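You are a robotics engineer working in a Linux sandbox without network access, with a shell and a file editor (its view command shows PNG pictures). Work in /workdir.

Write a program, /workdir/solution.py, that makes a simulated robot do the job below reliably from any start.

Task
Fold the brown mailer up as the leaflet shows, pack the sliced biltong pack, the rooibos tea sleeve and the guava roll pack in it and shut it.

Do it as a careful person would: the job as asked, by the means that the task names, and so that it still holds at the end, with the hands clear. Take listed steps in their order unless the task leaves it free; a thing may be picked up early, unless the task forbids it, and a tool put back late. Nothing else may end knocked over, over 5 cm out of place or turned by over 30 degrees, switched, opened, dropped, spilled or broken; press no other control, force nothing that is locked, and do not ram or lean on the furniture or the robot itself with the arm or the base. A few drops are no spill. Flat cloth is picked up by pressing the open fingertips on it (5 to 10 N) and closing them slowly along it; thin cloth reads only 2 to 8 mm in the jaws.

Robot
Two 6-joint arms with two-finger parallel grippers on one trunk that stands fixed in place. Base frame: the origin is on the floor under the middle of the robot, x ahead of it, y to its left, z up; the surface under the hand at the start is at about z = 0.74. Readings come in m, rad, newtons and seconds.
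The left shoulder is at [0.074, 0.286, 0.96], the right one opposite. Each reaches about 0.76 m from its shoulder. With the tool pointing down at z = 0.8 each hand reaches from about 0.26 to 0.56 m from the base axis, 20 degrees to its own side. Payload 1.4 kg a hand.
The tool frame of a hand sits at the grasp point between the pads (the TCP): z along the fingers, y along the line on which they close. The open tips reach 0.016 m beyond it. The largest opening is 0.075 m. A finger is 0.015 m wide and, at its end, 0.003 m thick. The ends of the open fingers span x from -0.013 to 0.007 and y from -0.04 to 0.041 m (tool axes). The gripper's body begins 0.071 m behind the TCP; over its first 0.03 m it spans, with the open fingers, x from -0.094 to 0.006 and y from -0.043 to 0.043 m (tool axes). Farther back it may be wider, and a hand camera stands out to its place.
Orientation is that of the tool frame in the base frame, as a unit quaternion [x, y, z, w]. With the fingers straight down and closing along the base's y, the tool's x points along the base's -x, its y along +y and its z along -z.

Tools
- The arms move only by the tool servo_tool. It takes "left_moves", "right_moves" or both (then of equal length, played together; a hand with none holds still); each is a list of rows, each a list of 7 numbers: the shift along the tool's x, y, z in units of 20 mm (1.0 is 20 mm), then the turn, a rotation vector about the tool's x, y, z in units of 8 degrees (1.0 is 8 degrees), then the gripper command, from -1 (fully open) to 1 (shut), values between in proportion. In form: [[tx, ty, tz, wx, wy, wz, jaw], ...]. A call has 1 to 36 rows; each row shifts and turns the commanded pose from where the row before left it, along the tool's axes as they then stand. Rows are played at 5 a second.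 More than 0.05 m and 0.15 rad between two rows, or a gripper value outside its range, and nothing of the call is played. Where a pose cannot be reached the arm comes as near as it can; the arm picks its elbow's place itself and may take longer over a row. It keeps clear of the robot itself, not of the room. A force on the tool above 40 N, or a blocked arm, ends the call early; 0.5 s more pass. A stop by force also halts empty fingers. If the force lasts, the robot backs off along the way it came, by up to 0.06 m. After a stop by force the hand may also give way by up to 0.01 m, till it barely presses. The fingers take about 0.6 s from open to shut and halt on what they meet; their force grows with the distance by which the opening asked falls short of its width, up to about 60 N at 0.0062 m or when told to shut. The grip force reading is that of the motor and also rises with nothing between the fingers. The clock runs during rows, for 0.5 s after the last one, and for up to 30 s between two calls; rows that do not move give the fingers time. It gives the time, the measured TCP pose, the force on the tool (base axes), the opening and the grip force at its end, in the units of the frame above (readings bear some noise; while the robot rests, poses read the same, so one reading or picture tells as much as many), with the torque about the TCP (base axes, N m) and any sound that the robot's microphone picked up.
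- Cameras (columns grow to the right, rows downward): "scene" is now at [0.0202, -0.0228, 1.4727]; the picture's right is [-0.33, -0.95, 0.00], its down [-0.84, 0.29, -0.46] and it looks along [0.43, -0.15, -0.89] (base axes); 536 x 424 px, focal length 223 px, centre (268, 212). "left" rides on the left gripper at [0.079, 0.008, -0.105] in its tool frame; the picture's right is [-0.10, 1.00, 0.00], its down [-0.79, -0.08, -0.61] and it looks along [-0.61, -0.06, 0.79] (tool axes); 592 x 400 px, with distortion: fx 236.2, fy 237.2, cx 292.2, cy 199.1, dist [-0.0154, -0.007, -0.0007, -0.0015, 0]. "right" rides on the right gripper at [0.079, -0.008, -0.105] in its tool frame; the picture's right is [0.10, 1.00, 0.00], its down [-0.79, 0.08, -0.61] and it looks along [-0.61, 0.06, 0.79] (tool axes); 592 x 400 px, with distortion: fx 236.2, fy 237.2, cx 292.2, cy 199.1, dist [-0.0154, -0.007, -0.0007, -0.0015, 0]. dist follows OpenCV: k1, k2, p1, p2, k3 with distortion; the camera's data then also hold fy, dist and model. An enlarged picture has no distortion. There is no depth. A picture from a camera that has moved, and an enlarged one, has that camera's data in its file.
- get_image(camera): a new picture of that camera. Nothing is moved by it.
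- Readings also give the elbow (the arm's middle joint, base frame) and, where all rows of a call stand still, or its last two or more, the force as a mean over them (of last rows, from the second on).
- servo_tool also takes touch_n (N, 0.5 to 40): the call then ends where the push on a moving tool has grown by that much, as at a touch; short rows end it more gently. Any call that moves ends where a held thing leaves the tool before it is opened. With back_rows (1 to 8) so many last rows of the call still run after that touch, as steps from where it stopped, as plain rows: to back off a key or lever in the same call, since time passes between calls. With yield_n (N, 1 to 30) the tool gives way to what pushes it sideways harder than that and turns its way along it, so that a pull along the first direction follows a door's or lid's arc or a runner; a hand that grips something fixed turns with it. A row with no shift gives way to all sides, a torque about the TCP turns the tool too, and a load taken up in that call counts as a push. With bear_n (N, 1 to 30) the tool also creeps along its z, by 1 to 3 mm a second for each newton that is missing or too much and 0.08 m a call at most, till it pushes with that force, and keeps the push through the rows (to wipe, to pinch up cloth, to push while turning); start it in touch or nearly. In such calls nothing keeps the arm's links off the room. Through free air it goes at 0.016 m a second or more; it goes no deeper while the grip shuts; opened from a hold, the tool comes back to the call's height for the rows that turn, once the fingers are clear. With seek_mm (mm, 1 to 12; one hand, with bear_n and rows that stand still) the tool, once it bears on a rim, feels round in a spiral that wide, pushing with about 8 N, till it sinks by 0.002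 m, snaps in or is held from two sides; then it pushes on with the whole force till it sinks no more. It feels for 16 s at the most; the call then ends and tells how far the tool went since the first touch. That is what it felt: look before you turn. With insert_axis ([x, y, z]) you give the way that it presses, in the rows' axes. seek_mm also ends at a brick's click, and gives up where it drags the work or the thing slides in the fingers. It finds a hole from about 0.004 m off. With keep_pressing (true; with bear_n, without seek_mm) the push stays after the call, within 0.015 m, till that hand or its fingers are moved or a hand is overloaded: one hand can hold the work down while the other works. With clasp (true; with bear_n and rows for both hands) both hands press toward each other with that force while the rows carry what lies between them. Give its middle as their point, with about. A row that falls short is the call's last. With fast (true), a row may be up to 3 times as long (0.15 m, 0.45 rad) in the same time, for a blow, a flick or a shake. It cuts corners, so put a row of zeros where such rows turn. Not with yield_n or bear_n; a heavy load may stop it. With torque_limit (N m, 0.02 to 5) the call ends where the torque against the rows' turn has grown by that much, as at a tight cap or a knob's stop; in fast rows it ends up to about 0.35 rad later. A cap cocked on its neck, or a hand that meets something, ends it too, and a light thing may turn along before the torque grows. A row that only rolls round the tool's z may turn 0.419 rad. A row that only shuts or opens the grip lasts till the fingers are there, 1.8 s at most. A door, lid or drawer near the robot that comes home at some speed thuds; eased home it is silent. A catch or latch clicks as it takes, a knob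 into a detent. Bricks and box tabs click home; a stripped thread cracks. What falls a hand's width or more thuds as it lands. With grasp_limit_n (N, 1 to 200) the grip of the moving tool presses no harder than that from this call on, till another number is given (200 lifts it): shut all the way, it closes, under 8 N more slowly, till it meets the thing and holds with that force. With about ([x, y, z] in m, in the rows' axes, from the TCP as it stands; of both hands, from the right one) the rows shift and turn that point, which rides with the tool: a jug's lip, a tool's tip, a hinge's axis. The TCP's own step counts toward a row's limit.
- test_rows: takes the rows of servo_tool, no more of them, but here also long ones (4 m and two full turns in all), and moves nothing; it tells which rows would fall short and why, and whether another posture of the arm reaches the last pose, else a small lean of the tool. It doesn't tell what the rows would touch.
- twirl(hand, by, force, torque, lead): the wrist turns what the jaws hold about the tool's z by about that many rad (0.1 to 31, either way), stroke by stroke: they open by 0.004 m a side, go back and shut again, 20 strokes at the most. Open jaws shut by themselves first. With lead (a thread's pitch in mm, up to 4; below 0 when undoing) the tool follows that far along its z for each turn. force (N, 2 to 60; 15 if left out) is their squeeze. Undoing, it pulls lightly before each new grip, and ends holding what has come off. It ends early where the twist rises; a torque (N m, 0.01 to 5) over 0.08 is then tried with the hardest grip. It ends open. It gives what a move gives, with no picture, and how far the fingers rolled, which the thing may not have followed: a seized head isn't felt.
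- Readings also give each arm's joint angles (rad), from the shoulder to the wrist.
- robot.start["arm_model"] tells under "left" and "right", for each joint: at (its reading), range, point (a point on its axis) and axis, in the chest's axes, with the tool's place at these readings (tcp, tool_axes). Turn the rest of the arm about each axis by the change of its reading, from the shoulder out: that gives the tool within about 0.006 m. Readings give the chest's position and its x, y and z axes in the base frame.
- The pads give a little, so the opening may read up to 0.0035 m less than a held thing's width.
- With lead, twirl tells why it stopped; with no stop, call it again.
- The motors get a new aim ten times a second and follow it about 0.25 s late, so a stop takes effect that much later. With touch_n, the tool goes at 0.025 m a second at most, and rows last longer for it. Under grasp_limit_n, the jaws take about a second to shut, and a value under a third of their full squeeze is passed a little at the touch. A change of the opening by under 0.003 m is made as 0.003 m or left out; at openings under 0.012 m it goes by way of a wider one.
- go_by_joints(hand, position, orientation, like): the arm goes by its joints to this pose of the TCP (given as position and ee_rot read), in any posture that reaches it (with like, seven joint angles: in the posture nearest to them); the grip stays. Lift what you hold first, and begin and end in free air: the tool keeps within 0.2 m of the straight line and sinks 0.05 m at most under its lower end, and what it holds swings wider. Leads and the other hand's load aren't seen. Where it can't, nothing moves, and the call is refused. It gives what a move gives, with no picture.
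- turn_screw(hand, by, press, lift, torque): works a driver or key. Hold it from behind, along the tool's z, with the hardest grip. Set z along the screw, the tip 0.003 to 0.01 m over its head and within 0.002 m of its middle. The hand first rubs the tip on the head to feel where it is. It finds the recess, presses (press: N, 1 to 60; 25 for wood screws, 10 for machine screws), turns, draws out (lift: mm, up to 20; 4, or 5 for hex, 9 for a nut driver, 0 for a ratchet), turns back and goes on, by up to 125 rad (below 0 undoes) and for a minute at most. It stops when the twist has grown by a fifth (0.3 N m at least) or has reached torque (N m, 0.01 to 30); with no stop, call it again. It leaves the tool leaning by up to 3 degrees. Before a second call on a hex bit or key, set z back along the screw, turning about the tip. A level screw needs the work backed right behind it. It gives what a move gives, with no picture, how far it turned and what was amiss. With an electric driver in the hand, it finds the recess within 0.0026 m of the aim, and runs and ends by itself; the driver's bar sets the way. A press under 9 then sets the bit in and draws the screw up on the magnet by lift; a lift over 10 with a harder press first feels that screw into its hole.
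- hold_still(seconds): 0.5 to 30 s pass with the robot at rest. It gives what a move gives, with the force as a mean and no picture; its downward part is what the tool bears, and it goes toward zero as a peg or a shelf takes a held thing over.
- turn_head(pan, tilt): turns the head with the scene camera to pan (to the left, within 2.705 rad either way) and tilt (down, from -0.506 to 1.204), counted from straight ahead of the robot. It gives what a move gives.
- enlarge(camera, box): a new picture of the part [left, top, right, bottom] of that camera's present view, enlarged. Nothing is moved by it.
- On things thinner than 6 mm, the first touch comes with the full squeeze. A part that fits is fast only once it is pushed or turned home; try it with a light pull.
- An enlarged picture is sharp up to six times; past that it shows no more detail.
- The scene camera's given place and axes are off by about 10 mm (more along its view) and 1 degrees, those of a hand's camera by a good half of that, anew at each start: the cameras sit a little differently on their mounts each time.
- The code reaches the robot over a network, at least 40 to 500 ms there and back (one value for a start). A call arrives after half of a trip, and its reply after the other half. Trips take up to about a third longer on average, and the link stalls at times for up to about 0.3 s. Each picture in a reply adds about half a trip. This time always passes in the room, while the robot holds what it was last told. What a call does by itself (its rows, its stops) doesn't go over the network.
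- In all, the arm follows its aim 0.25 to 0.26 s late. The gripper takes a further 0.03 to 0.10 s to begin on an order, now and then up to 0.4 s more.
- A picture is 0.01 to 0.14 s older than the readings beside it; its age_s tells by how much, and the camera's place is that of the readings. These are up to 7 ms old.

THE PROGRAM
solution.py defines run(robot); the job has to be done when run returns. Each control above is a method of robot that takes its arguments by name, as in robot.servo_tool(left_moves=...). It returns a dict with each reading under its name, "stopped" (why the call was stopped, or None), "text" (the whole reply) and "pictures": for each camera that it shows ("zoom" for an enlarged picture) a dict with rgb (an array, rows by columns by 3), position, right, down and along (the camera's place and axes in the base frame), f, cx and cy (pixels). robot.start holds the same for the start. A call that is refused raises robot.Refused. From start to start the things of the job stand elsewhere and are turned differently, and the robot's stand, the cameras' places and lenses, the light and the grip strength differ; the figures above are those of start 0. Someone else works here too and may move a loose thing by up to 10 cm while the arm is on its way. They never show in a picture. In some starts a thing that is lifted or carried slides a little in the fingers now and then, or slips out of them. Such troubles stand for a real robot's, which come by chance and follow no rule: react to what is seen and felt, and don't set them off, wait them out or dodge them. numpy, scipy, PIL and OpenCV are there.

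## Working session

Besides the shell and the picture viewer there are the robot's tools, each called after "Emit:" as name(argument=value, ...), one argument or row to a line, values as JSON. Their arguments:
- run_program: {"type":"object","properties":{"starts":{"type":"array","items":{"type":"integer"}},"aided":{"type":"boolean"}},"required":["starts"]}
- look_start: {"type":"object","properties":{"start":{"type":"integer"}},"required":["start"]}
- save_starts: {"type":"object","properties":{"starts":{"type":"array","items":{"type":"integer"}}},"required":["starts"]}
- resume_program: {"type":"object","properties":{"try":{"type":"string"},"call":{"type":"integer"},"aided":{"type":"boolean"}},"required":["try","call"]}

Start 0 reads:
clock: 0.0
left_position: [0.2681, 0.0504, 0.9527]
left_ee_rot: [0.002, 1.0, -0.006, 0.001]
left_contact_force: [-1.3, 0.5, -0.8]
left_moment: [-0.03, 0.01, 0.01]
left_width: 0.0749
left_gripper_force: 0.0
left_joint angles: [0.777, 0.312, 0.0, 1.571, 1.248, 1.564, 0.773]
left_elbow: [0.132, 0.2289, 1.211]
right_position: [0.2779, -0.2787, 1.0153]
right_ee_rot: [-0.002, 1.0, 0.003, 0.001]
right_contact_force: [0.0, 0.1, -0.4]
right_moment: [0.0, 0.02, 0.02]
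right_width: 0.0749
right_gripper_force: 0.0
right_joint angles: [0.077, -0.03, 0.0, 1.714, 1.456, 1.564, 0.075]
right_elbow: [0.0721, -0.2989, 1.2239]
chest position: [0.0002, -0.0001, 0.9601]
chest axes: [[1.0, 0.0, 0.0], [0.0, 1.0, 0.0], [0.0, 0.0, 1.0]]
head pan, tilt: [-0.332, 1.098]
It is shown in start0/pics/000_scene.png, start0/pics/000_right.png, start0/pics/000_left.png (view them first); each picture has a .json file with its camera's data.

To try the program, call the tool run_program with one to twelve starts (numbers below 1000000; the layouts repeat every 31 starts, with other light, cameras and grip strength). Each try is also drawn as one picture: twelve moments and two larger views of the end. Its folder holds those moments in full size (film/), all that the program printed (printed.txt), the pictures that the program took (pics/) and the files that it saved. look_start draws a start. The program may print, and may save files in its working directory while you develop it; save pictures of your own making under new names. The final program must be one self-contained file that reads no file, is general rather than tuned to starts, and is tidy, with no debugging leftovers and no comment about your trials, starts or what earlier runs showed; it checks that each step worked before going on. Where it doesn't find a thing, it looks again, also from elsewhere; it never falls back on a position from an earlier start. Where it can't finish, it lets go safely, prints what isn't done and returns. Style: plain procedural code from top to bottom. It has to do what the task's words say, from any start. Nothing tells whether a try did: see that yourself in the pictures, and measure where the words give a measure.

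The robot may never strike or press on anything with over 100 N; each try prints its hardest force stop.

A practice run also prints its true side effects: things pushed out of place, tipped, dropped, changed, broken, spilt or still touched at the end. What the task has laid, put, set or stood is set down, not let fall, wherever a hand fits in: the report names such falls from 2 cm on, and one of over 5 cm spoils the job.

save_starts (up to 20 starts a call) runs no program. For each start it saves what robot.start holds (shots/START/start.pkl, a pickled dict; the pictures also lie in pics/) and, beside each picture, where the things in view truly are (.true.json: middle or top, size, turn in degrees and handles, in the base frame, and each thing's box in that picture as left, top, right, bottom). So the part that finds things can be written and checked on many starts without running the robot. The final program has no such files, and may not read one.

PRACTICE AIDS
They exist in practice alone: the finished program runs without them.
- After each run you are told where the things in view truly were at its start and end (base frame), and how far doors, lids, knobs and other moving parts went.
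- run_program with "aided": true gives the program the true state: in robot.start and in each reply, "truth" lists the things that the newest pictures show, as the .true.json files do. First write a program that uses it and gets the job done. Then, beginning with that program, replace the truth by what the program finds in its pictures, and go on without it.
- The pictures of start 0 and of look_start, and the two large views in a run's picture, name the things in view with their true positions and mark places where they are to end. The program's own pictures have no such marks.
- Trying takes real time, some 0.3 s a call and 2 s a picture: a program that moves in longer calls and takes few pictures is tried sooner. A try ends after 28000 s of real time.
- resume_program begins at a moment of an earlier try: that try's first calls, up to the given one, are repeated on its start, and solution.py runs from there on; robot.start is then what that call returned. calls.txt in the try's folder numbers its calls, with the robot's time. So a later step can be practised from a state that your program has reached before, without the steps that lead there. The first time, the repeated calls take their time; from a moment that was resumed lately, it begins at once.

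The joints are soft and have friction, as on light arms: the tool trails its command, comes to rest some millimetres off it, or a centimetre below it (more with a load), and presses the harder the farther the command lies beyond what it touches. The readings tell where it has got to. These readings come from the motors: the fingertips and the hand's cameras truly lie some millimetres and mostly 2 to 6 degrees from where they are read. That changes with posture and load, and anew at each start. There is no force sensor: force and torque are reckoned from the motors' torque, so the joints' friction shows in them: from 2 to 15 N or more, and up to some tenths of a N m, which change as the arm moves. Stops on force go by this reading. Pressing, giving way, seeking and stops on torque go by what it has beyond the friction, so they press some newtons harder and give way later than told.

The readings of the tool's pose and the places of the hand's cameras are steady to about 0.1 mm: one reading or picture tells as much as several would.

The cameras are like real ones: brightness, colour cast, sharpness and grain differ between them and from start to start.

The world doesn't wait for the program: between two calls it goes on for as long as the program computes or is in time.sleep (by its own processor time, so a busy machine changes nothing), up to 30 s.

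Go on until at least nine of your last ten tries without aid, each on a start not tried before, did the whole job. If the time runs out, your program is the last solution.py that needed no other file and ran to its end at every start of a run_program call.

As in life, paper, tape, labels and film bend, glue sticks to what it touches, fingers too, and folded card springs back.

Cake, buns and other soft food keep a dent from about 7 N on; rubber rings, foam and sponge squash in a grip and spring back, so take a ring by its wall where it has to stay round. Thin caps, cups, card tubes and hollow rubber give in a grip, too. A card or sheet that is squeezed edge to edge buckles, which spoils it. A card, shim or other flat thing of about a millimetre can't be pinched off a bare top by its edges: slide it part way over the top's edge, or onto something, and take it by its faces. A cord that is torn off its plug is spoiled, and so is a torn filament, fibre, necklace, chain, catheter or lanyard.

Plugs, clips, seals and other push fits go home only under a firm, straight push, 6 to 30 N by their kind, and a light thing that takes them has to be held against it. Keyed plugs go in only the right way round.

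```bash
cd /workdir; ls -laR . | head -50; cat start0/pics/*.json; nproc; free -g; python3 -V
```

```text
.:
total 16
drwxr-xr-x  4 agent agent 4096 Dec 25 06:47 .
drwxr-xr-x 22 root  root  4096 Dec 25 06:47 ..
drwxr-xr-x  2 agent agent 4096 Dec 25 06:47 pics
drwxr-xr-x  3 agent agent 4096 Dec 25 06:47 start0

./pics:
total 8
drwxr-xr-x 2 agent agent 4096 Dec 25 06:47 .
drwxr-xr-x 4 agent agent 4096 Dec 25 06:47 ..

./start0:
total 12
drwxr-xr-x 3 agent agent 4096 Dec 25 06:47 .
drwxr-xr-x 4 agent agent 4096 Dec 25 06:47 ..
drwxr-xr-x 2 agent agent 4096 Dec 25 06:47 pics

./start0/pics:
total 1016
drwxr-xr-x 2 agent agent   4096 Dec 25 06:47 .
drwxr-xr-x 3 agent agent   4096 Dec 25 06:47 ..
-rw-r--r-- 1 agent agent    279 Jan  1  1970 000_left.json
-rw-r--r-- 1 agent agent 322885 Jan  1  1970 000_left.png
-rw-r--r-- 1 agent agent    277 Jan  1  1970 000_right.json
-rw-r--r-- 1 agent agent 297519 Jan  1  1970 000_right.png
-rw-r--r-- 1 agent agent    196 Jan  1  1970 000_scene.json
-rw-r--r-- 1 agent agent 395562 Jan  1  1970 000_scene.png
{"position": [0.1888, 0.0595, 1.0567], "right": [0.1008, 0.9948, -0.0129], "down": [0.7858, -0.0717, 0.6143], "along": [0.6102, -0.072, -0.7889], "f": 236.2, "cx": 292.2, "cy": 199.1, "fy": 237.2, "dist": [-0.0154, -0.007, -0.0007, -0.0015, 0], "model": "radial", "age_s": 0.127}{"position": [0.1964, -0.2875, 1.1204], "right": [-0.1012, 0.9948, 0.0062], "down": [0.7849, 0.076, 0.6149], "along": [0.6114, 0.0671, -0.7885], "f": 236.2, "cx": 292.2, "cy": 199.1, "fy": 237.2, "dist": [-0.0154, -0.007, -0.0007, -0.0015, 0], "model": "radial", "age_s": 0.13}{"position": [0.0202, -0.0228, 1.4727], "right": [-0.3256, -0.9455, 0.0], "down": [-0.842, 0.29, -0.455], "along": [0.4302, -0.1481, -0.8905], "f": 222.9, "cx": 268.0, "cy": 212.0, "age_s":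 0.129}2
               total        used        free      shared  buff/cache   available
Mem:               3           0           3           0           0           3
Swap:              0           0           0
Python 3.13.15
```

View /workdir/start0/pics/000_scene.png

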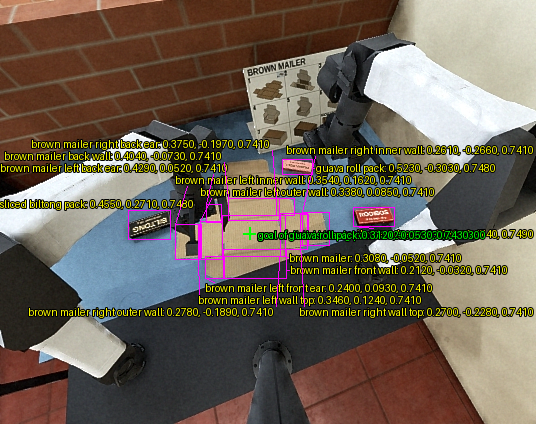

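View /workdir/start0/pics/000_right.png

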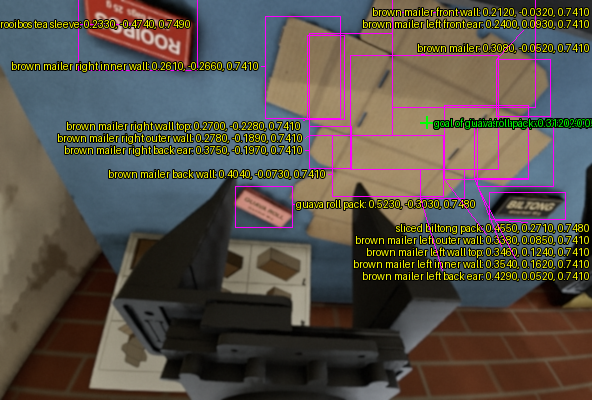

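View /workdir/start0/pics/000_left.png

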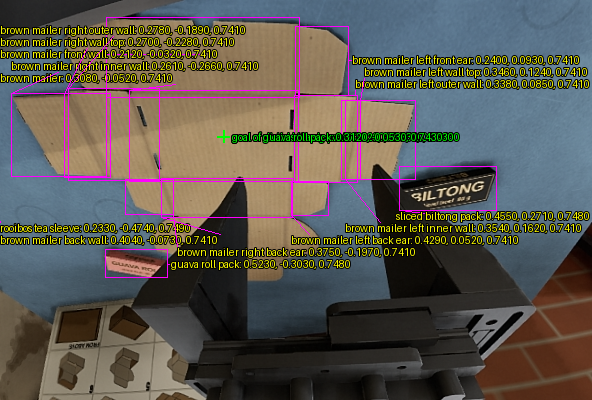

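Emit:
save_starts(
  starts=[0,1,2,3,4,5,6,7,8,9,10,11,12,13,14,15,16,17,18,19],
)

```text
shots/0: start.pkl, pics/000_scene.true.json, pics/000_right.true.json, pics/000_left.true.json
shots/1: start.pkl, pics/000_scene.true.json, pics/000_right.true.json, pics/000_left.true.json
shots/2: start.pkl, pics/000_scene.true.json, pics/000_right.true.json, pics/000_left.true.json
shots/3: start.pkl, pics/000_scene.true.json, pics/000_right.true.json, pics/000_left.true.json
shots/4: start.pkl, pics/000_scene.true.json, pics/000_right.true.json, pics/000_left.true.json
shots/5: start.pkl, pics/000_scene.true.json, pics/000_right.true.json, pics/000_left.true.json
shots/6: start.pkl, pics/000_scene.true.json, pics/000_right.true.json, pics/000_left.true.json
shots/7: start.pkl, pics/000_scene.true.json, pics/000_right.true.json, pics/000_left.true.json
shots/8: start.pkl, pics/000_scene.true.json, pics/000_right.true.json, pics/000_left.true.json
shots/9: start.pkl, pics/000_scene.true.json, pics/000_right.true.json, pics/000_left.true.json
shots/10: start.pkl, pics/000_scene.true.json, pics/000_right.true.json, pics/000_left.true.json
shots/11: start.pkl, pics/000_scene.true.json, pics/000_right.true.json, pics/000_left.true.json
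shots/12: start.pkl, pics/000_scene.true.json, pics/000_right.true.json, pics/000_left.true.json
shots/13: start.pkl, pics/000_scene.true.json, pics/000_right.true.json, pics/000_left.true.json
shots/14: start.pkl, pics/000_scene.true.json, pics/000_right.true.json, pics/000_left.true.json
shots/15: start.pkl, pics/000_scene.true.json, pics/000_right.true.json, pics/000_left.true.json
shots/16: start.pkl, pics/000_scene.true.json, pics/000_right.true.json, pics/000_left.true.json
shots/17: start.pkl, pics/000_scene.true.json, pics/000_right.true.json, pics/000_left.true.json
shots/18: start.pkl, pics/000_scene.true.json, pics/000_right.true.json, pics/000_left.true.json
shots/19: start.pkl, pics/000_scene.true.json, pics/000_right.true.json, pics/000_left.true.json
```

Emit:
look_start(
  start=1,
)

```text
clock: 0.0
left_position: [0.3583, 0.1615, 0.9519]
left_ee_rot: [0.002, 1.0, -0.003, 0.001]
left_contact_force: [0.4, -0.8, 0.1]
left_moment: [-0.06, 0.02, 0.03]
left_width: 0.075
left_gripper_force: 0.0
left_joint angles: [0.382, 0.375, 0.0, 1.491, 1.274, 1.566, 0.379]
left_elbow: [0.168, 0.2559, 1.206]
right_position: [0.3593, -0.1625, 0.9528]
right_ee_rot: [-0.001, 1.0, 0.006, 0.003]
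right_contact_force: [-0.1, 0.1, -0.4]
right_moment: [0.0, 0.03, 0.01]
right_width: 0.075
right_gripper_force: 0.1
right_joint angles: [0.377, 0.372, 0.0, 1.489, 1.272, 1.562, 0.374]
right_elbow: [0.168, -0.2571, 1.206]
chest position: [-0.0002, -0.0001, 0.9602]
chest axes: [[1.0, -0.0002, 0.0], [0.0002, 1.0, 0.0], [0.0, 0.0, 1.0]]
head pan, tilt: [0.204, 1.094]
pictures: runs/002_start1/pics/000_scene.png, runs/002_start1/pics/000_right.png, runs/002_start1/pics/000_left.png
```

```bash
cd /workdir; ls shots/0 shots/0/pics; cat shots/0/pics/000_scene.true.json | python3 -m json.tool | tr -d '\n ' | sed 's/{"/\n{"/g'; echo; python3 -c "
import pickle
s=pickle.load(open('shots/0/start.pkl','rb'))
for k,v in s.items():
    if k!='pictures': print(k, v)
print({k:list(v.keys()) for k,v in s['pictures'].items()})
"
```

```text
shots/0:
pics
start.pkl

shots/0/pics:
000_left.json
000_left.png
000_left.true.json
000_right.json
000_right.png
000_right.true.json
000_scene.json
000_scene.png
000_scene.true.json

{"time_s":0.0,"things":[
{"name":"brownmailer","centre":[0.308,-0.052,0.741],"size":[0.206,0.123,0.003],"yaw":-102.0,"tilt":0,"foot_top_z":[0.74,0.743],"box":[222,215,285,256]},
{"name":"slicedbiltongpack","centre":[0.455,0.271,0.748],"size":[0.14,0.056,0.017],"yaw":92.0,"tilt":0,"foot_top_z":[0.74,0.757],"box":[128,210,170,239]},
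{"name":"brownmailerinside","top":[0.312,-0.053,0.743],"size":[0.162,0.096],"yaw":-102.0},
{"name":"rooibosteasleeve","centre":[0.233,-0.474,0.749],"size":[0.125,0.054,0.018],"yaw":-103.0,"tilt":0,"foot_top_z":[0.74,0.758],"box":[353,207,394,226]},
{"name":"guavarollpack","centre":[0.523,-0.303,0.748],"size":[0.115,0.044,0.017],"yaw":61.0,"tilt":0,"foot_top_z":[0.74,0.757],"box":[282,159,312,174]},
{"name":"brownmailerleftfrontear","centre":[0.24,0.093,0.741],"handles":[[0.249,0.113,0.741]],"moves":"turns","axis":[0.98,-0.21,0.0],"pivot":[0.233,0.066,0.741],"now":-0.0,"shut_open":[90.0,0.0],"box":[205,256,224,278]},
{"name":"brownmailerleftouterwall","centre":[0.338,0.085,0.741],"moves":"turns","axis":[0.98,-0.21,0.0],"pivot":[0.33,0.049,0.741],"now":0.0,"shut_open":[90.0,0.0],"box":[200,221,222,259]},
{"name":"brownmailerleftwalltop","centre":[0.346,0.124,0.741],"moves":"turns","axis":[0.98,-0.21,0.0],"pivot":[0.345,0.12,0.741],"now":0.0,"shut_open":[90.0,0.0],"box":[198,224,201,257]},
{"name":"brownmailerfrontwall","centre":[0.212,-0.032,0.741],"moves":"turns","axis":[0.21,0.98,0.0],"pivot":[0.248,-0.039,0.741],"now":0.0,"shut_open":[90.0,0.0],"box":[223,249,286,278]},
{"name":"brownmailerleftinnerwall","centre":[0.354,0.162,0.741],"handles":[[0.36,0.19,0.741]],"moves":"turns","axis":[0.98,-0.21,0.0],"pivot":[0.347,0.127,0.741],"now":0.0,"shut_open":[90.0,0.0],"box":[175,224,199,259]},
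{"name":"brownmailerleftbackear","centre":[0.429,0.052,0.741],"handles":[[0.43,0.074,0.741]],"moves":"turns","axis":[0.98,-0.21,0.0],"pivot":[0.426,0.024,0.741],"now":0.0,"shut_open":[90.0,0.0],"box":[206,204,221,222]},
{"name":"brownmailerrightinnerwall","centre":[0.261,-0.266,0.741],"handles":[[0.255,-0.294,0.741]],"moves":"turns","axis":[-0.98,0.21,0.0],"pivot":[0.269,-0.231,0.741],"now":0.0,"shut_open":[90.0,0.0],"box":[302,212,329,245]},
{"name":"brownmailerrightwalltop","centre":[0.27,-0.228,0.741],"moves":"turns","axis":[-0.98,0.21,0.0],"pivot":[0.271,-0.225,0.741],"now":0.0,"shut_open":[90.0,0.0],"box":[300,214,308,245]},
{"name":"brownmailerbackwall","centre":[0.404,-0.073,0.741],"moves":"turns","axis":[-0.21,-0.98,0.0],"pivot":[0.368,-0.065,0.741],"now":-0.0,"shut_open":[90.0,0.0],"box":[228,198,279,220]},
{"name":"brownmailerrightouterwall","centre":[0.278,-0.189,0.741],"moves":"turns","axis":[-0.98,0.21,0.0],"pivot":[0.286,-0.153,0.741],"now":-0.0,"shut_open":[90.0,0.0],"box":[280,213,307,249]},
{"name":"brownmailerrightbackear","centre":[0.375,-0.197,0.741],"handles":[[0.367,-0.218,0.741]],"moves":"turns","axis":[-0.98,0.21,0.0],"pivot":[0.383,-0.171,0.741],"now":0.0,"shut_open":[90.0,0.0],"box":[276,198,294,215]}]}
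stopped None
text clock: 0.0
left_position: [0.2681, 0.0504, 0.9527]
left_ee_rot: [0.002, 1.0, -0.006, 0.001]
left_contact_force: [-1.3, 0.5, -0.8]
left_moment: [-0.03, 0.01, 0.01]
left_width: 0.0749
left_gripper_force: 0.0
left_joint angles: [0.777, 0.312, 0.0, 1.571, 1.248, 1.564, 0.773]
left_elbow: [0.132, 0.2289, 1.211]
right_position: [0.2779, -0.2787, 1.0153]
right_ee_rot: [-0.002, 1.0, 0.003, 0.001]
right_contact_force: [0.0, 0.1, -0.4]
right_moment: [0.0, 0.02, 0.02]
right_width: 0.0749
right_gripper_force: 0.0
right_joint angles: [0.077, -0.03, 0.0, 1.714, 1.456, 1.564, 0.075]
right_elbow: [0.0721, -0.2989, 1.2239]
chest position: [0.0002, -0.0001, 0.9601]
chest axes: [[1.0, 0.0, 0.0], [0.0, 1.0, 0.0], [0.0, 0.0, 1.0]]
head pan, tilt: [-0.332, 1.098]
clock 0.0
left_position [0.2681, 0.0504, 0.9527]
left_ee_rot [0.002, 1.0, -0.006, 0.001]
left_contact_force [-1.3, 0.5, -0.8]
left_moment [-0.03, 0.01, 0.01]
left_width 0.0749
left_gripper_force 0.0
left_joint angles [0.777, 0.312, 0.0, 1.571, 1.248, 1.564, 0.773]
left_elbow [0.132, 0.2289, 1.211]
right_position [0.2779, -0.2787, 1.0153]
right_ee_rot [-0.002, 1.0, 0.003, 0.001]
right_contact_force [0.0, 0.1, -0.4]
right_moment [0.0, 0.02, 0.02]
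right_width 0.0749
right_gripper_force 0.0
right_joint angles [0.077, -0.03, 0.0, 1.714, 1.456, 1.564, 0.075]
right_elbow [0.0721, -0.2989, 1.2239]
chest position [0.0002, -0.0001, 0.9601]
chest axes [[1.0, 0.0, 0.0], [0.0, 1.0, 0.0], [0.0, 0.0, 1.0]]
head pan, tilt [-0.332, 1.098]
arm_model {'left': {'at': [0.7772, 0.31189, 0.0, 1.57167, 1.24878, 1.56312, 0.77336], 'range': [[-2.58309, 3.01942], [-1.53589, 2.05949], [0.0, 0.0], [0.03491, 3.05433], [-1.53589, 1.53589], [0.03491, 3.10669], [-2.05949, 2.05949]], 'point': [[0.06, 0.3, -0.0409], [0.0742, 0.286, 0.0], [0.0742, 0.286, 0.0], [0.132, 0.2291, 0.2513], [0.3114, 0.0527, 0.233], [0.34, 0.0246, 0.1593], [0.3119, 0.0518, 0.1237]], 'axis': [[0.0, 0.0, -1.0], [0.7012, 0.7129, 0.0], [0.0, 0.0, 0.0], [0.7012, 0.7129, 0.0], [0.7012, 0.7129, 0.0], [0.7129, -0.7012, 0.0093], [-0.0012, 0.012, 0.9999]], 'slides': [False, False, False, False, False, False, False], 'tcp': [0.2681, 0.0504, -0.0074], 'tool_axes': [[-1.0, 0.0037, -0.0012], [0.0037, 0.9999, -0.012], [0.0012, -0.012, -0.9999]]}, 'right': {'at': [0.07749, -0.03054, 0.0, 1.71391, 1.45508, 1.56347, 0.07435], 'range': [[-2.58309, 3.01942], [-1.53589, 2.05949], [0.0, 0.0], [0.03491, 3.05433], [-1.53589, 1.53589], [0.03491, 3.10669], [-2.05949, 2.05949]], 'point': [[0.06, -0.3, -0.0409], [0.0799, -0.2984, 0.0], [0.0799, -0.2984, 0.0], [0.0719, -0.2991, 0.2639], [0.3213, -0.2797, 0.296], [0.361, -0.2767, 0.2221], [0.3217, -0.2794, 0.1867]], 'axis': [[0.0, 0.0, 1.0], [-0.0773, 0.997, 0.0], [0.0, 0.0, 0.0], [-0.0773, 0.997, 0.0], [-0.0773, 0.997, 0.0], [-0.997, -0.0773, -0.003], [0.0025, 0.0076, -1.0]], 'slides': [False, False, False, False, False, False, False], 'tcp': [0.278, -0.2786, 0.0556], 'tool_axes': [[-1.0, -0.003, -0.0025], [-0.003, 1.0, 0.0076], [0.0025, 0.0076, -1.0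]]}}
{'scene': ['position', 'right', 'down', 'along', 'f', 'cx', 'cy', 'age_s', 'rgb'], 'right': ['position', 'right', 'down', 'along', 'f', 'cx', 'cy', 'fy', 'dist', 'model', 'age_s', 'rgb'], 'left': ['position', 'right', 'down', 'along', 'f', 'cx', 'cy', 'fy', 'dist', 'model', 'age_s', 'rgb']}
```

View /workdir/runs/002_start1/pics/000_scene.png

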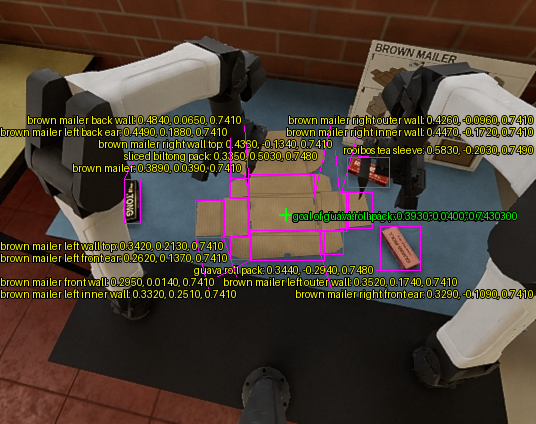

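```bash
cd /workdir; cat > solution.py <<'E'
import numpy as np
from PIL import Image
def run(robot):
    print(robot.start.get('truth'))
    r=robot.get_image(camera='scene')
    r=robot.enlarge(camera='scene',box=[240,40,360,150])
    r=robot.servo_tool(right_moves=[[1.0,-2.0,-0.5,0,0,0,-1]]*4, left_moves=[[1.0,2.0,-0.5,0,0,0,-1]]*4)
    print(r['text'])
    r=robot.enlarge(camera='scene',box=[240,40,360,150])
    print(r['text'])
    r=robot.enlarge(camera='scene',box=[160,130,350,290])
    r=robot.enlarge(camera='scene',box=[245,55,305,115])
    r=robot.enlarge(camera='scene',box=[290,45,350,105])
    r=robot.enlarge(camera='scene',box=[245,90,305,150])
    r=robot.enlarge(camera='scene',box=[290,90,350,150])
    print(r['truth'])
E
python3 - <<'E'
import pickle, numpy as np
from PIL import Image
ims=[pickle.load(open(f'shots/{i}/start.pkl','rb'))['pictures']['scene']['rgb'] for i in range(20)]
for k in range(2):
    rows=[np.hstack(ims[k*9+j*3:k*9+j*3+3]) for j in range(3)]
    Image.fromarray(np.vstack(rows)).save(f'pics/m{k}.png')
E
```

```text
(no output)
```

Emit:
run_program(
  starts=[0],
  aided=true,
)

```text
start 0: the program ran to its end; ended at 3 s after 9 calls; force stops 0; side effects: none; picture: runs/003_start0/film.png
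truly, at the start (base frame, m): brown mailer middle [0.308, -0.052, 0.741], turned -102.0 degrees; sliced biltong pack middle [0.455, 0.271, 0.748], turned 92.0 degrees; brown mailer inside top [0.312, -0.053, 0.743], turned -102.0 degrees; rooibos tea sleeve middle [0.233, -0.474, 0.749], turned -103.0 degrees; guava roll pack middle [0.523, -0.303, 0.748], turned 61.0 degrees; brown mailer left front ear middle [0.24, 0.093, 0.741], turned to -0.0 degrees (shut 90.0, open 0.0); brown mailer left outer wall middle [0.338, 0.085, 0.741], turned to 0.0 degrees (shut 90.0, open 0.0); brown mailer left wall top middle [0.346, 0.124, 0.741], turned to 0.0 degrees (shut 90.0, open 0.0); brown mailer front wall middle [0.212, -0.032, 0.741], turned to 0.0 degrees (shut 90.0, open 0.0); brown mailer left inner wall middle [0.354, 0.162, 0.741], turned to 0.0 degrees (shut 90.0, open 0.0); brown mailer left back ear middle [0.429, 0.052, 0.741], turned to 0.0 degrees (shut 90.0, open 0.0); brown mailer right inner wall middle [0.261, -0.266, 0.741], turned to 0.0 degrees (shut 90.0, open 0.0); brown mailer right wall top middle [0.27, -0.228, 0.741], turned to 0.0 degrees (shut 90.0, open 0.0); brown mailer back wall middle [0.404, -0.073, 0.741], turned to -0.0 degrees (shut 90.0, open 0.0); brown mailer right outer wall middle [0.278, -0.189, 0.741], turned to -0.0 degrees (shut 90.0, open 0.0); brown mailer right back ear middle [0.375, -0.197, 0.741], turned to 0.0 degrees (shut 90.0, open 0.0)
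truly, at the end (base frame, m): brown mailer middle [0.308, -0.052, 0.741], turned -102.0 degrees; sliced biltong pack middle [0.455, 0.271, 0.748], turned 92.0 degrees; brown mailer inside top [0.312, -0.053, 0.743], turned -102.0 degrees; rooibos tea sleeve middle [0.233, -0.474, 0.749], turned -103.0 degrees; guava roll pack middle [0.523, -0.303, 0.748], turned 61.0 degrees; brown mailer left front ear middle [0.24, 0.093, 0.741], turned to -0.0 degrees (shut 90.0, open 0.0); brown mailer left wall top middle [0.346, 0.124, 0.741], turned to 0.0 degrees (shut 90.0, open 0.0); brown mailer left outer wall middle [0.338, 0.085, 0.741], turned to 0.0 degrees (shut 90.0, open 0.0); brown mailer left inner wall middle [0.354, 0.162, 0.741], turned to 0.0 degrees (shut 90.0, open 0.0); brown mailer front wall middle [0.212, -0.032, 0.741], turned to 0.0 degrees (shut 90.0, open 0.0); brown mailer right inner wall middle [0.261, -0.266, 0.741], turned to 0.0 degrees (shut 90.0, open 0.0); brown mailer left back ear middle [0.429, 0.052, 0.741], turned to 0.0 degrees (shut 90.0, open 0.0); brown mailer right wall top middle [0.27, -0.228, 0.741], turned to 0.0 degrees (shut 90.0, open 0.0); brown mailer right outer wall middle [0.278, -0.189, 0.741], turned to -0.0 degrees (shut 90.0, open 0.0); brown mailer right back ear middle [0.375, -0.197, 0.741], turned to 0.0 degrees (shut 90.0, open 0.0); brown mailer back wall middle [0.404, -0.073, 0.741], turned to -0.0 degrees (shut 90.0, open 0.0)
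truly, parts that move: brown mailer left front ear turns from 90 (shut) to 0 (open) degrees: -0 at the start, -0 to -0 on the way, -0 at the end; brown mailer left outer wall turns from 90 (shut) to 0 (open) degrees: 0 at the start, 0 to 0 on the way, 0 at the end; brown mailer left wall top turns from 90 (shut) to 0 (open) degrees: 0 at the start, 0 to 0 on the way, 0 at the end; brown mailer front wall turns from 90 (shut) to 0 (open) degrees: 0 at the start, 0 to 0 on the way, 0 at the end; brown mailer left inner wall turns from 90 (shut) to 0 (open) degrees: 0 at the start, 0 to 0 on the way, 0 at the end; brown mailer left back ear turns from 90 (shut) to 0 (open) degrees: 0 at the start, 0 to 0 on the way, 0 at the end; brown mailer right inner wall turns from 90 (shut) to 0 (open) degrees: 0 at the start, 0 to 0 on the way, 0 at the end; brown mailer right wall top turns from 90 (shut) to 0 (open) degrees: 0 at the start, 0 to 0 on the way, 0 at the end
0.125, 0.054, 0.018], 'yaw': -103.0, 'tilt': 0, 'foot_top_z': [0.74, 0.758]}, {'name': 'guava roll pack', 'centre': [0.523, -0.303, 0.748], 'size': [0.115, 0.044, 0.017], 'yaw': 61.0, 'tilt': 0, 'foot_top_z': [0.74, 0.757]}, {'name': 'brown mailer left front ear', 'centre': [0.24, 0.093, 0.741], 'handles': [[0.249, 0.113, 0.741]], 'moves': 'turns', 'axis': [0.98, -0.21, 0.0], 'pivot': [0.233, 0.066, 0.741], 'now': -0.0, 'shut_open': [90.0, 0.0]}, {'name': 'brown mailer left wall top', 'centre': [0.346, 0.124, 0.741], 'moves': 'turns', 'axis': [0.98, -0.21, 0.0], 'pivot': [0.345, 0.12, 0.741], 'now': 0.0, 'shut_open': [90.0, 0.0]}, {'name': 'brown mailer left outer wall', 'centre': [0.338, 0.085, 0.741], 'moves': 'turns', 'axis': [0.98, -0.21, 0.0], 'pivot': [0.33, 0.049, 0.741], 'now': 0.0, 'shut_open': [90.0, 0.0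]}, {'name': 'brown mailer left inner wall', 'centre': [0.354, 0.162, 0.741], 'handles': [[0.36, 0.19, 0.741]], 'moves': 'turns', 'axis': [0.98, -0.21, 0.0], 'pivot': [0.347, 0.127, 0.741], 'now': 0.0, 'shut_open': [90.0, 0.0]}, {'name': 'brown mailer front wall', 'centre': [0.212, -0.032, 0.741], 'moves': 'turns', 'axis': [0.21, 0.98, 0.0], 'pivot': [0.248, -0.039, 0.741], 'now': 0.0, 'shut_open': [90.0, 0.0]}, {'name': 'brown mailer right inner wall', 'centre': [0.261, -0.266, 0.741], 'handles': [[0.255, -0.294, 0.741]], 'moves': 'turns', 'axis': [-0.98, 0.21, 0.0], 'pivot': [0.269, -0.231, 0.741], 'now': 0.0, 'shut_open': [90.0, 0.0]}, {'name': 'brown mailer left back ear', 'centre': [0.429, 0.052, 0.741], 'handles': [[0.43, 0.074, 0.741]], 'moves': 'turns', 'axis': [0.98, -0.21, 0.0], 'pivot': [0.426, 0.024, 0.741], 'now': 0.0, 'shut_open': [90.0, 0.0]}, {'name': 'brown mailer right wall top', 'centre': [0.27, -0.228, 0.741], 'moves': 'turns', 'axis': [-0.98, 0.21, 0.0], 'pivot': [0.271, -0.225, 0.741], 'now': 0.0, 'shut_open': [90.0, 0.0]}, {'name': 'brown mailer right outer wall', 'centre': [0.278, -0.189, 0.741], 'moves': 'turns', 'axis': [-0.98, 0.21, 0.0], 'pivot': [0.286, -0.153, 0.741], 'now': -0.0, 'shut_open': [90.0, 0.0]}, {'name': 'brown mailer right back ear', 'centre': [0.375, -0.197, 0.741], 'handles': [[0.367, -0.218, 0.741]], 'moves': 'turns', 'axis': [-0.98, 0.21, 0.0], 'pivot': [0.383, -0.171, 0.741], 'now': 0.0, 'shut_open': [90.0, 0.0]}, {'name': 'brown mailer back wall', 'centre': [0.404, -0.073, 0.741], 'moves': 'turns', 'axis': [-0.21, -0.98, 0.0], 'pivot': [0.368, -0.065, 0.741], 'now': -0.0, 'shut_open': [90.0, 0.0]}]
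```

Emit:
save_starts(
  starts=[20,21,22,23,24,25,26,27,28,29,30],
)

```text
shots/20: start.pkl, pics/000_scene.true.json, pics/000_right.true.json, pics/000_left.true.json
shots/21: start.pkl, pics/000_scene.true.json, pics/000_right.true.json, pics/000_left.true.json
shots/22: start.pkl, pics/000_scene.true.json, pics/000_right.true.json, pics/000_left.true.json
shots/23: start.pkl, pics/000_scene.true.json, pics/000_right.true.json, pics/000_left.true.json
shots/24: start.pkl, pics/000_scene.true.json, pics/000_right.true.json, pics/000_left.true.json
shots/25: start.pkl, pics/000_scene.true.json, pics/000_right.true.json, pics/000_left.true.json
shots/26: start.pkl, pics/000_scene.true.json, pics/000_right.true.json, pics/000_left.true.json
shots/27: start.pkl, pics/000_scene.true.json, pics/000_right.true.json, pics/000_left.true.json
shots/28: start.pkl, pics/000_scene.true.json, pics/000_right.true.json, pics/000_left.true.json
shots/29: start.pkl, pics/000_scene.true.json, pics/000_right.true.json, pics/000_left.true.json
shots/30: start.pkl, pics/000_scene.true.json, pics/000_right.true.json, pics/000_left.true.json
```

```bash
cd /workdir; ls runs/003_start0 runs/003_start0/pics; cat runs/003_start0/calls.txt
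```

```text
runs/003_start0:
calls.txt
film
film.png
pics
printed.txt
solution.py

runs/003_start0/pics:
000_left.json
000_left.png
000_right.json
000_right.png
000_scene.json
000_scene.png
001_scene.json
001_scene.png
002_zoom.json
002_zoom.png
004_zoom.json
004_zoom.png
005_zoom.json
005_zoom.png
006_zoom.json
006_zoom.png
007_zoom.json
007_zoom.png
008_zoom.json
008_zoom.png
009_zoom.json
009_zoom.png
1 0.1 s get_image
2 0.3 s enlarge
3 1.5 s servo_tool
4 1.6 s enlarge
5 1.8 s enlarge
6 2.1 s enlarge
7 2.3 s enlarge
8 2.5 s enlarge
9 2.8 s enlarge
```

View /workdir/pics/m0.png

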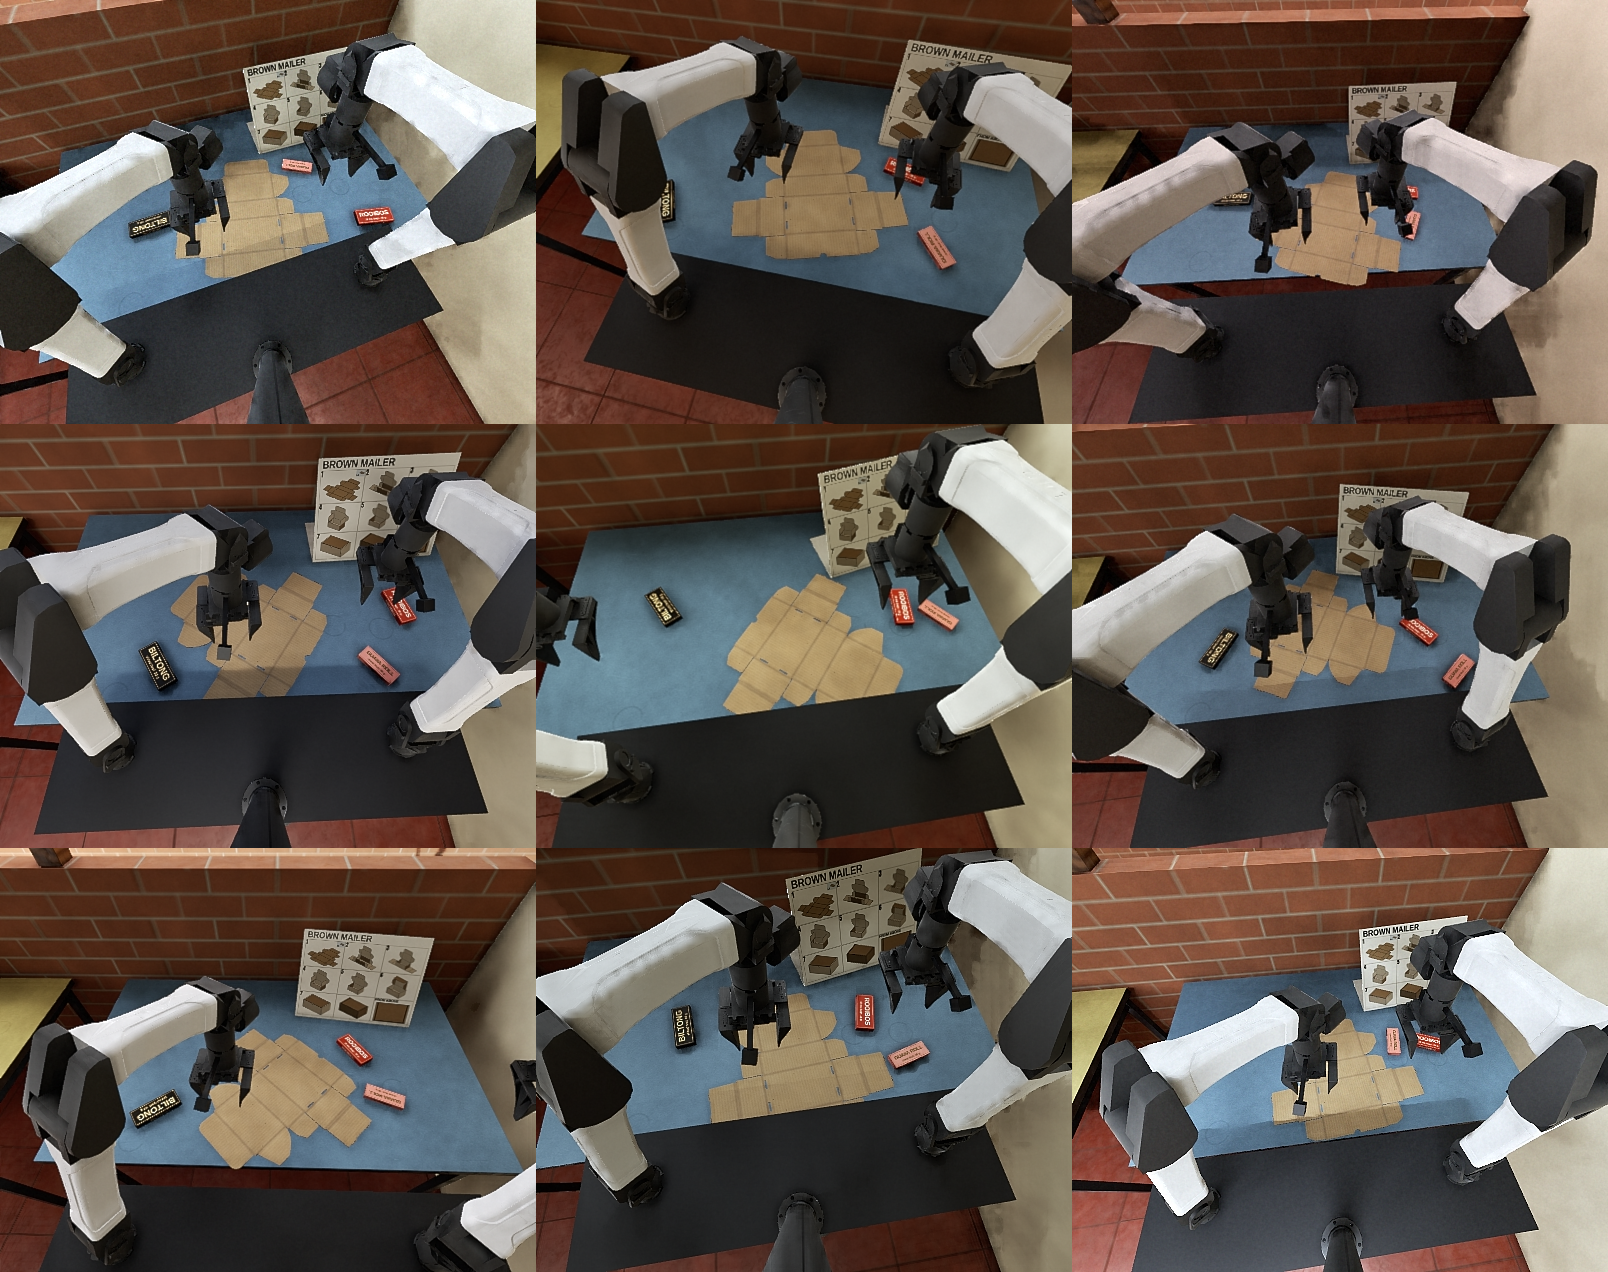

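View /workdir/runs/003_start0/pics/004_zoom.png

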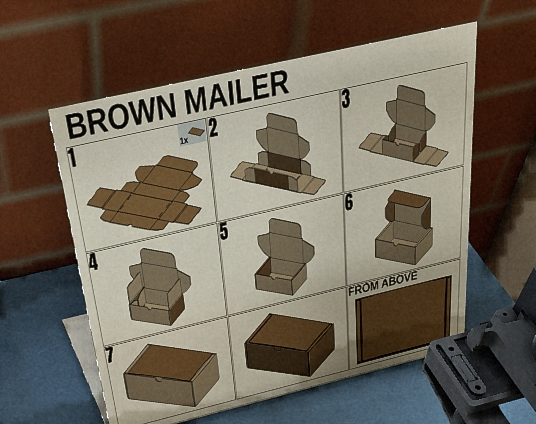

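View /workdir/runs/003_start0/pics/005_zoom.png

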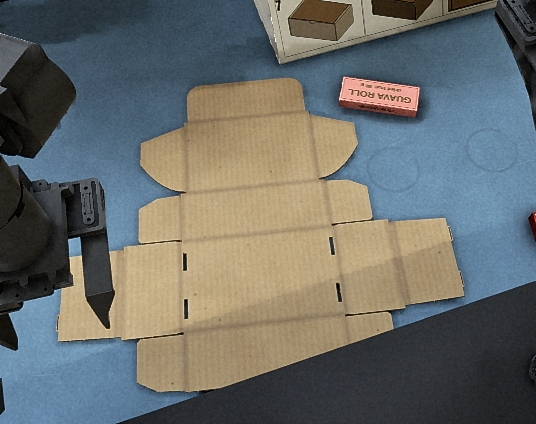

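```bash
cd /workdir; python3 - <<'E'
import json,pickle
for i in range(31):
    T={}
    for c in ['scene','left','right']:
        for t in json.load(open(f'shots/{i}/pics/000_{c}.true.json'))['things']: T[t['name']]=t
    s=f'{i:2d} '
    for n in ['brown mailer','sliced biltong pack','rooibos tea sleeve','guava roll pack']:
        t=T.get(n)
        s+= (f"{t['centre']} {[int(x*1000) for x in t['size']]} {t['yaw']:.0f} | " if t else 'none | ')
    print(s, len(T))
print(sorted(T))
E
```

```text
 0 [0.308, -0.052, 0.741] [206, 123, 3] -102 | [0.455, 0.271, 0.748] [140, 56, 17] 92 | [0.233, -0.474, 0.749] [125, 54, 18] -103 | [0.523, -0.303, 0.748] [115, 44, 17] 61 |  16
 1 [0.389, 0.039, 0.741] [206, 123, 3] -75 | [0.335, 0.503, 0.748] [140, 56, 17] -155 | [0.583, -0.203, 0.749] [125, 54, 18] -106 | [0.344, -0.294, 0.748] [115, 44, 17] 34 |  16
 2 [0.361, 0.014, 0.741] [206, 123, 3] -107 | [0.558, 0.387, 0.748] [140, 56, 17] -91 | [0.556, -0.289, 0.749] [125, 54, 18] -100 | [0.405, -0.294, 0.748] [115, 44, 17] 154 |  16
 3 [0.371, -0.025, 0.741] [206, 123, 3] -34 | [0.289, 0.293, 0.748] [140, 56, 17] -149 | [0.462, -0.441, 0.749] [125, 54, 18] -165 | [0.266, -0.334, 0.748] [115, 44, 17] -141 |  16
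 4 [0.382, -0.036, 0.741] [206, 123, 3] 142 | [0.544, 0.344, 0.748] [140, 56, 17] 31 | [0.449, -0.388, 0.749] [125, 54, 18] 174 | [0.405, -0.491, 0.748] [115, 44, 17] 40 |  16
 5 [0.481, 0.088, 0.741] [206, 123, 3] 155 | [0.42, 0.362, 0.748] [140, 56, 17] 151 | [0.412, -0.312, 0.749] [125, 54, 18] -142 | [0.251, -0.397, 0.748] [115, 44, 17] -51 |  16
 6 [0.514, -0.06, 0.741] [206, 123, 3] 46 | [0.399, 0.354, 0.748] [140, 56, 17] 126 | [0.636, -0.269, 0.749] [125, 54, 18] -148 | [0.453, -0.332, 0.748] [115, 44, 17] 68 |  16
 7 [0.253, -0.046, 0.741] [206, 123, 3] -85 | [0.499, 0.287, 0.748] [140, 56, 17] 8 | [0.469, -0.277, 0.749] [125, 54, 18] 167 | [0.306, -0.37, 0.748] [115, 44, 17] -74 |  16
 8 [0.335, -0.072, 0.741] [206, 123, 3] -85 | [0.66, 0.237, 0.748] [140, 56, 17] -78 | [0.5, -0.406, 0.749] [125, 54, 18] -114 | [0.523, -0.275, 0.748] [115, 44, 17] 170 |  16
 9 [0.289, -0.123, 0.741] [206, 123, 3] -102 | [0.356, 0.348, 0.748] [140, 56, 17] 42 | [0.552, -0.387, 0.749] [125, 54, 18] -5 | [0.41, -0.477, 0.748] [115, 44, 17] -50 |  16
10 [0.449, 0.006, 0.741] [206, 123, 3] -41 | [0.479, 0.329, 0.748] [140, 56, 17] -158 | [0.545, -0.336, 0.749] [125, 54, 18] -143 | [0.372, -0.393, 0.748] [115, 44, 17] 12 |  16
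11 [0.275, -0.123, 0.741] [206, 123, 3] -67 | [0.461, 0.26, 0.748] [140, 56, 17] -170 | [0.515, -0.447, 0.749] [125, 54, 18] 170 | [0.243, -0.427, 0.748] [115, 44, 17] 123 |  16
12 [0.461, -0.057, 0.741] [206, 123, 3] 61 | [0.308, 0.228, 0.748] [140, 56, 17] 31 | [0.495, -0.388, 0.749] [125, 54, 18] 152 | [0.286, -0.487, 0.748] [115, 44, 17] 118 |  16
13 [0.302, -0.104, 0.741] [206, 123, 3] -75 | [0.481, 0.413, 0.748] [140, 56, 17] -61 | [0.462, -0.472, 0.749] [125, 54, 18] -4 | [0.229, -0.426, 0.748] [115, 44, 17] 118 |  16
14 [0.44, 0.078, 0.741] [206, 123, 3] -64 | [0.314, 0.469, 0.748] [140, 56, 17] -47 | [0.301, -0.386, 0.749] [125, 54, 18] -14 | [0.317, -0.187, 0.748] [115, 44, 17] -126 |  16
15 [0.361, -0.124, 0.741] [206, 123, 3] -104 | [0.619, 0.269, 0.748] [140, 56, 17] -106 | [0.36, -0.538, 0.749] [125, 54, 18] 67 | [0.575, -0.371, 0.748] [115, 44, 17] 61 |  16
16 [0.444, 0.093, 0.741] [206, 123, 3] 41 | [0.295, 0.449, 0.748] [140, 56, 17] 49 | [0.365, -0.279, 0.749] [125, 54, 18] 158 | [0.215, -0.27, 0.748] [115, 44, 17] -47 |  16
17 [0.352, -0.11, 0.741] [206, 123, 3] -111 | [0.4, 0.258, 0.748] [140, 56, 17] 118 | [0.479, -0.383, 0.749] [125, 54, 18] 142 | [0.493, -0.521, 0.748] [115, 44, 17] 70 |  16
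18 [0.426, -0.124, 0.741] [206, 123, 3] -76 | [0.46, 0.325, 0.748] [140, 56, 17] -40 | [0.602, -0.276, 0.749] [125, 54, 18] 15 | [0.338, -0.476, 0.748] [115, 44, 17] -16 |  16
19 [0.346, -0.083, 0.741] [206, 123, 3] -56 | [0.411, 0.283, 0.748] [140, 56, 17] 41 | [0.401, -0.418, 0.749] [125, 54, 18] 30 | [0.254, -0.42, 0.748] [115, 44, 17] -123 |  16
20 [0.338, -0.005, 0.741] [206, 123, 3] -90 | [0.489, 0.254, 0.748] [140, 56, 17] 97 | [0.555, -0.252, 0.749] [125, 54, 18] 84 | [0.264, -0.362, 0.748] [115, 44, 17] -164 |  16
21 [0.354, -0.049, 0.741] [206, 123, 3] -76 | [0.349, 0.402, 0.748] [140, 56, 17] 150 | [0.243, -0.285, 0.749] [125, 54, 18] -177 | [0.477, -0.331, 0.748] [115, 44, 17] 67 |  16
22 [0.429, 0.038, 0.741] [206, 123, 3] 156 | [0.252, 0.271, 0.748] [140, 56, 17] -27 | [0.47, -0.454, 0.749] [125, 54, 18] 80 | [0.253, -0.362, 0.748] [115, 44, 17] -176 |  16
23 [0.38, -0.112, 0.741] [206, 123, 3] -90 | [0.539, 0.203, 0.748] [140, 56, 17] 106 | [0.356, -0.645, 0.749] [125, 54, 18] 47 | [0.221, -0.44, 0.748] [115, 44, 17] -77 |  16
24 [0.424, 0.077, 0.741] [206, 123, 3] -144 | [0.221, 0.192, 0.748] [140, 56, 17] -93 | [0.503, -0.441, 0.749] [125, 54, 18] 102 | [0.281, -0.569, 0.748] [115, 44, 17] 79 |  16
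25 [0.367, -0.148, 0.741] [206, 123, 3] -88 | [0.485, 0.152, 0.748] [140, 56, 17] 163 | [0.481, -0.424, 0.749] [125, 54, 18] 35 | [0.306, -0.581, 0.748] [115, 44, 17] -137 |  16
26 [0.364, 0.018, 0.741] [206, 123, 3] -109 | [0.476, 0.338, 0.748] [140, 56, 17] 4 | [0.521, -0.291, 0.749] [125, 54, 18] 32 | [0.232, -0.412, 0.748] [115, 44, 17] -163 |  16
27 [0.556, 0.016, 0.741] [206, 123, 3] 86 | [0.523, 0.322, 0.748] [140, 56, 17] 41 | [0.414, -0.418, 0.749] [125, 54, 18] 138 | [0.322, -0.225, 0.748] [115, 44, 17] 112 |  16
28 [0.298, 0.025, 0.741] [206, 123, 3] -99 | [0.547, 0.372, 0.748] [140, 56, 17] 175 | [0.553, -0.378, 0.749] [125, 54, 18] 57 | [0.405, -0.347, 0.748] [115, 44, 17] 118 |  16
29 [0.405, -0.014, 0.741] [206, 123, 3] -89 | [0.619, 0.365, 0.748] [140, 56, 17] -82 | [0.627, -0.298, 0.749] [125, 54, 18] 152 | [0.371, -0.407, 0.748] [115, 44, 17] -63 |  16
30 [0.342, -0.125, 0.741] [206, 123, 3] -32 | [0.425, 0.257, 0.748] [140, 56, 17] -53 | [0.429, -0.388, 0.749] [125, 54, 18] 87 | [0.223, -0.427, 0.748] [115, 44, 17] -34 |  16
['brown mailer', 'brown mailer back wall', 'brown mailer front wall', 'brown mailer inside', 'brown mailer left back ear', 'brown mailer left front ear', 'brown mailer left inner wall', 'brown mailer left lid wing', 'brown mailer left outer wall', 'brown mailer left wall top', 'brown mailer lid', 'brown mailer right front ear', 'brown mailer right outer wall', 'guava roll pack', 'rooibos tea sleeve', 'sliced biltong pack']
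```

```bash
cd /workdir; python3 - <<'E'
from PIL import Image
import numpy as np
ims=[np.array(Image.open(f'runs/003_start0/pics/00{i}_zoom.png')) for i in (6,7,8,9)]
print([i.shape for i in ims])
Image.fromarray(np.vstack([np.hstack(ims[:2]),np.hstack(ims[2:])])).resize((1400,1400),Image.LANCZOS).save('pics/leaf.png')
import json
G={}
for i in range(31):
    T={}
    for c in ['scene','left','right']:
        for t in json.load(open(f'shots/{i}/pics/000_{c}.true.json'))['things']: T[t['name']]=t
    b=T['brown mailer']; 
    a=np.radians(b['yaw']); R=np.array([[np.cos(a),np.sin(a),0],[-np.sin(a),np.cos(a),0],[0,0,1]])
    for n,t in T.items():
        if 'pivot' in t:
            f=lambda p:R@(np.array(p)-b['centre'])
            G.setdefault(n,[]).append(np.r_[f(t['centre'])*1000,f(t['pivot'])*1000,R@t['axis'],f(t['handles'][0])*1000 if 'handles' in t else [0,0,0],t['shut_open']])
        if n.endswith('inside'):
            G.setdefault(n,[]).append(np.r_[R@(np.array(t['top'])-b['centre'])*1000,t['size']])
np.set_printoptions(precision=1,suppress=True,linewidth=200)
for n,v in sorted(G.items()): print(n,len(v),np.mean(v,0))
E
```

```text
[(424, 536, 3), (424, 536, 3), (424, 536, 3), (424, 536, 3)]
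brown mailer back wall 27 [-0.  98.1  0.   0.1 61.5  0.   1.  -0.   0.   0.   0.   0.  90.   0. ]
brown mailer front wall 24 [ -0.  -97.8   0.   -0.1 -61.6   0.   -1.    0.    0.    0.    0.    0.   90.    0. ]
brown mailer inside 31 [0.1 3.9 2.  0.2 0.1]
brown mailer left back ear 26 [-127.5   96.7    0.   -99.7   98.7    0.     0.     1.     0.  -149.3   92.7    0.    90.     0. ]
brown mailer left front ear 25 [-127.9  -96.6    0.  -100.   -98.7    0.     0.     1.     0.  -149.6  -92.8    0.    90.     0. ]
brown mailer left inner wall 23 [-219.2    0.2    0.  -183.2    0.2    0.     0.     1.     0.  -247.5    0.2    0.    90.     0. ]
brown mailer left lid wing 14 [-119.3  194.4    0.   -92.   192.7    0.     0.     1.     0.  -148.1  206.4    0.    90.     0. ]
brown mailer left outer wall 27 [-140.1   -0.1    0.  -103.2   -0.1    0.     0.     1.     0.     0.     0.     0.    90.     0. ]
brown mailer left wall top 28 [-179.9    0.1    0.  -176.2    0.     0.     0.     1.     0.     0.     0.     0.    90.     0. ]
brown mailer lid 13 [ -0.  194.2   0.    0.2 134.4   0.    1.   -0.    0.    0.    0.    0.   90.    0. ]
brown mailer right back ear 18 [127.6  96.6   0.   99.9  98.5   0.    0.   -1.    0.  149.4  92.6   0.   90.    0. ]
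brown mailer right front ear 24 [127.5 -96.7   0.   99.9 -98.9   0.   -0.   -1.    0.  149.4 -92.8   0.   90.    0. ]
brown mailer right inner wall 23 [219.1   0.1   0.  183.1  -0.1   0.    0.   -1.    0.  247.4   0.    0.   90.    0. ]
brown mailer right lid wing 11 [119.4 194.4   0.   91.9 192.7   0.    0.   -1.    0.  147.7 206.5   0.   90.    0. ]
brown mailer right outer wall 27 [140.   -0.    0.  103.3  -0.    0.   -0.   -1.    0.    0.    0.    0.   90.    0. ]
brown mailer right wall top 23 [179.9  -0.    0.  176.4  -0.1   0.   -0.   -1.    0.    0.    0.    0.   90.    0. ]
brown mailer tuck flap 7 [  0.1 287.    0.   -0.  253.7   0.    1.   -0.    0.    0.3 312.    0.   90.    0. ]
```

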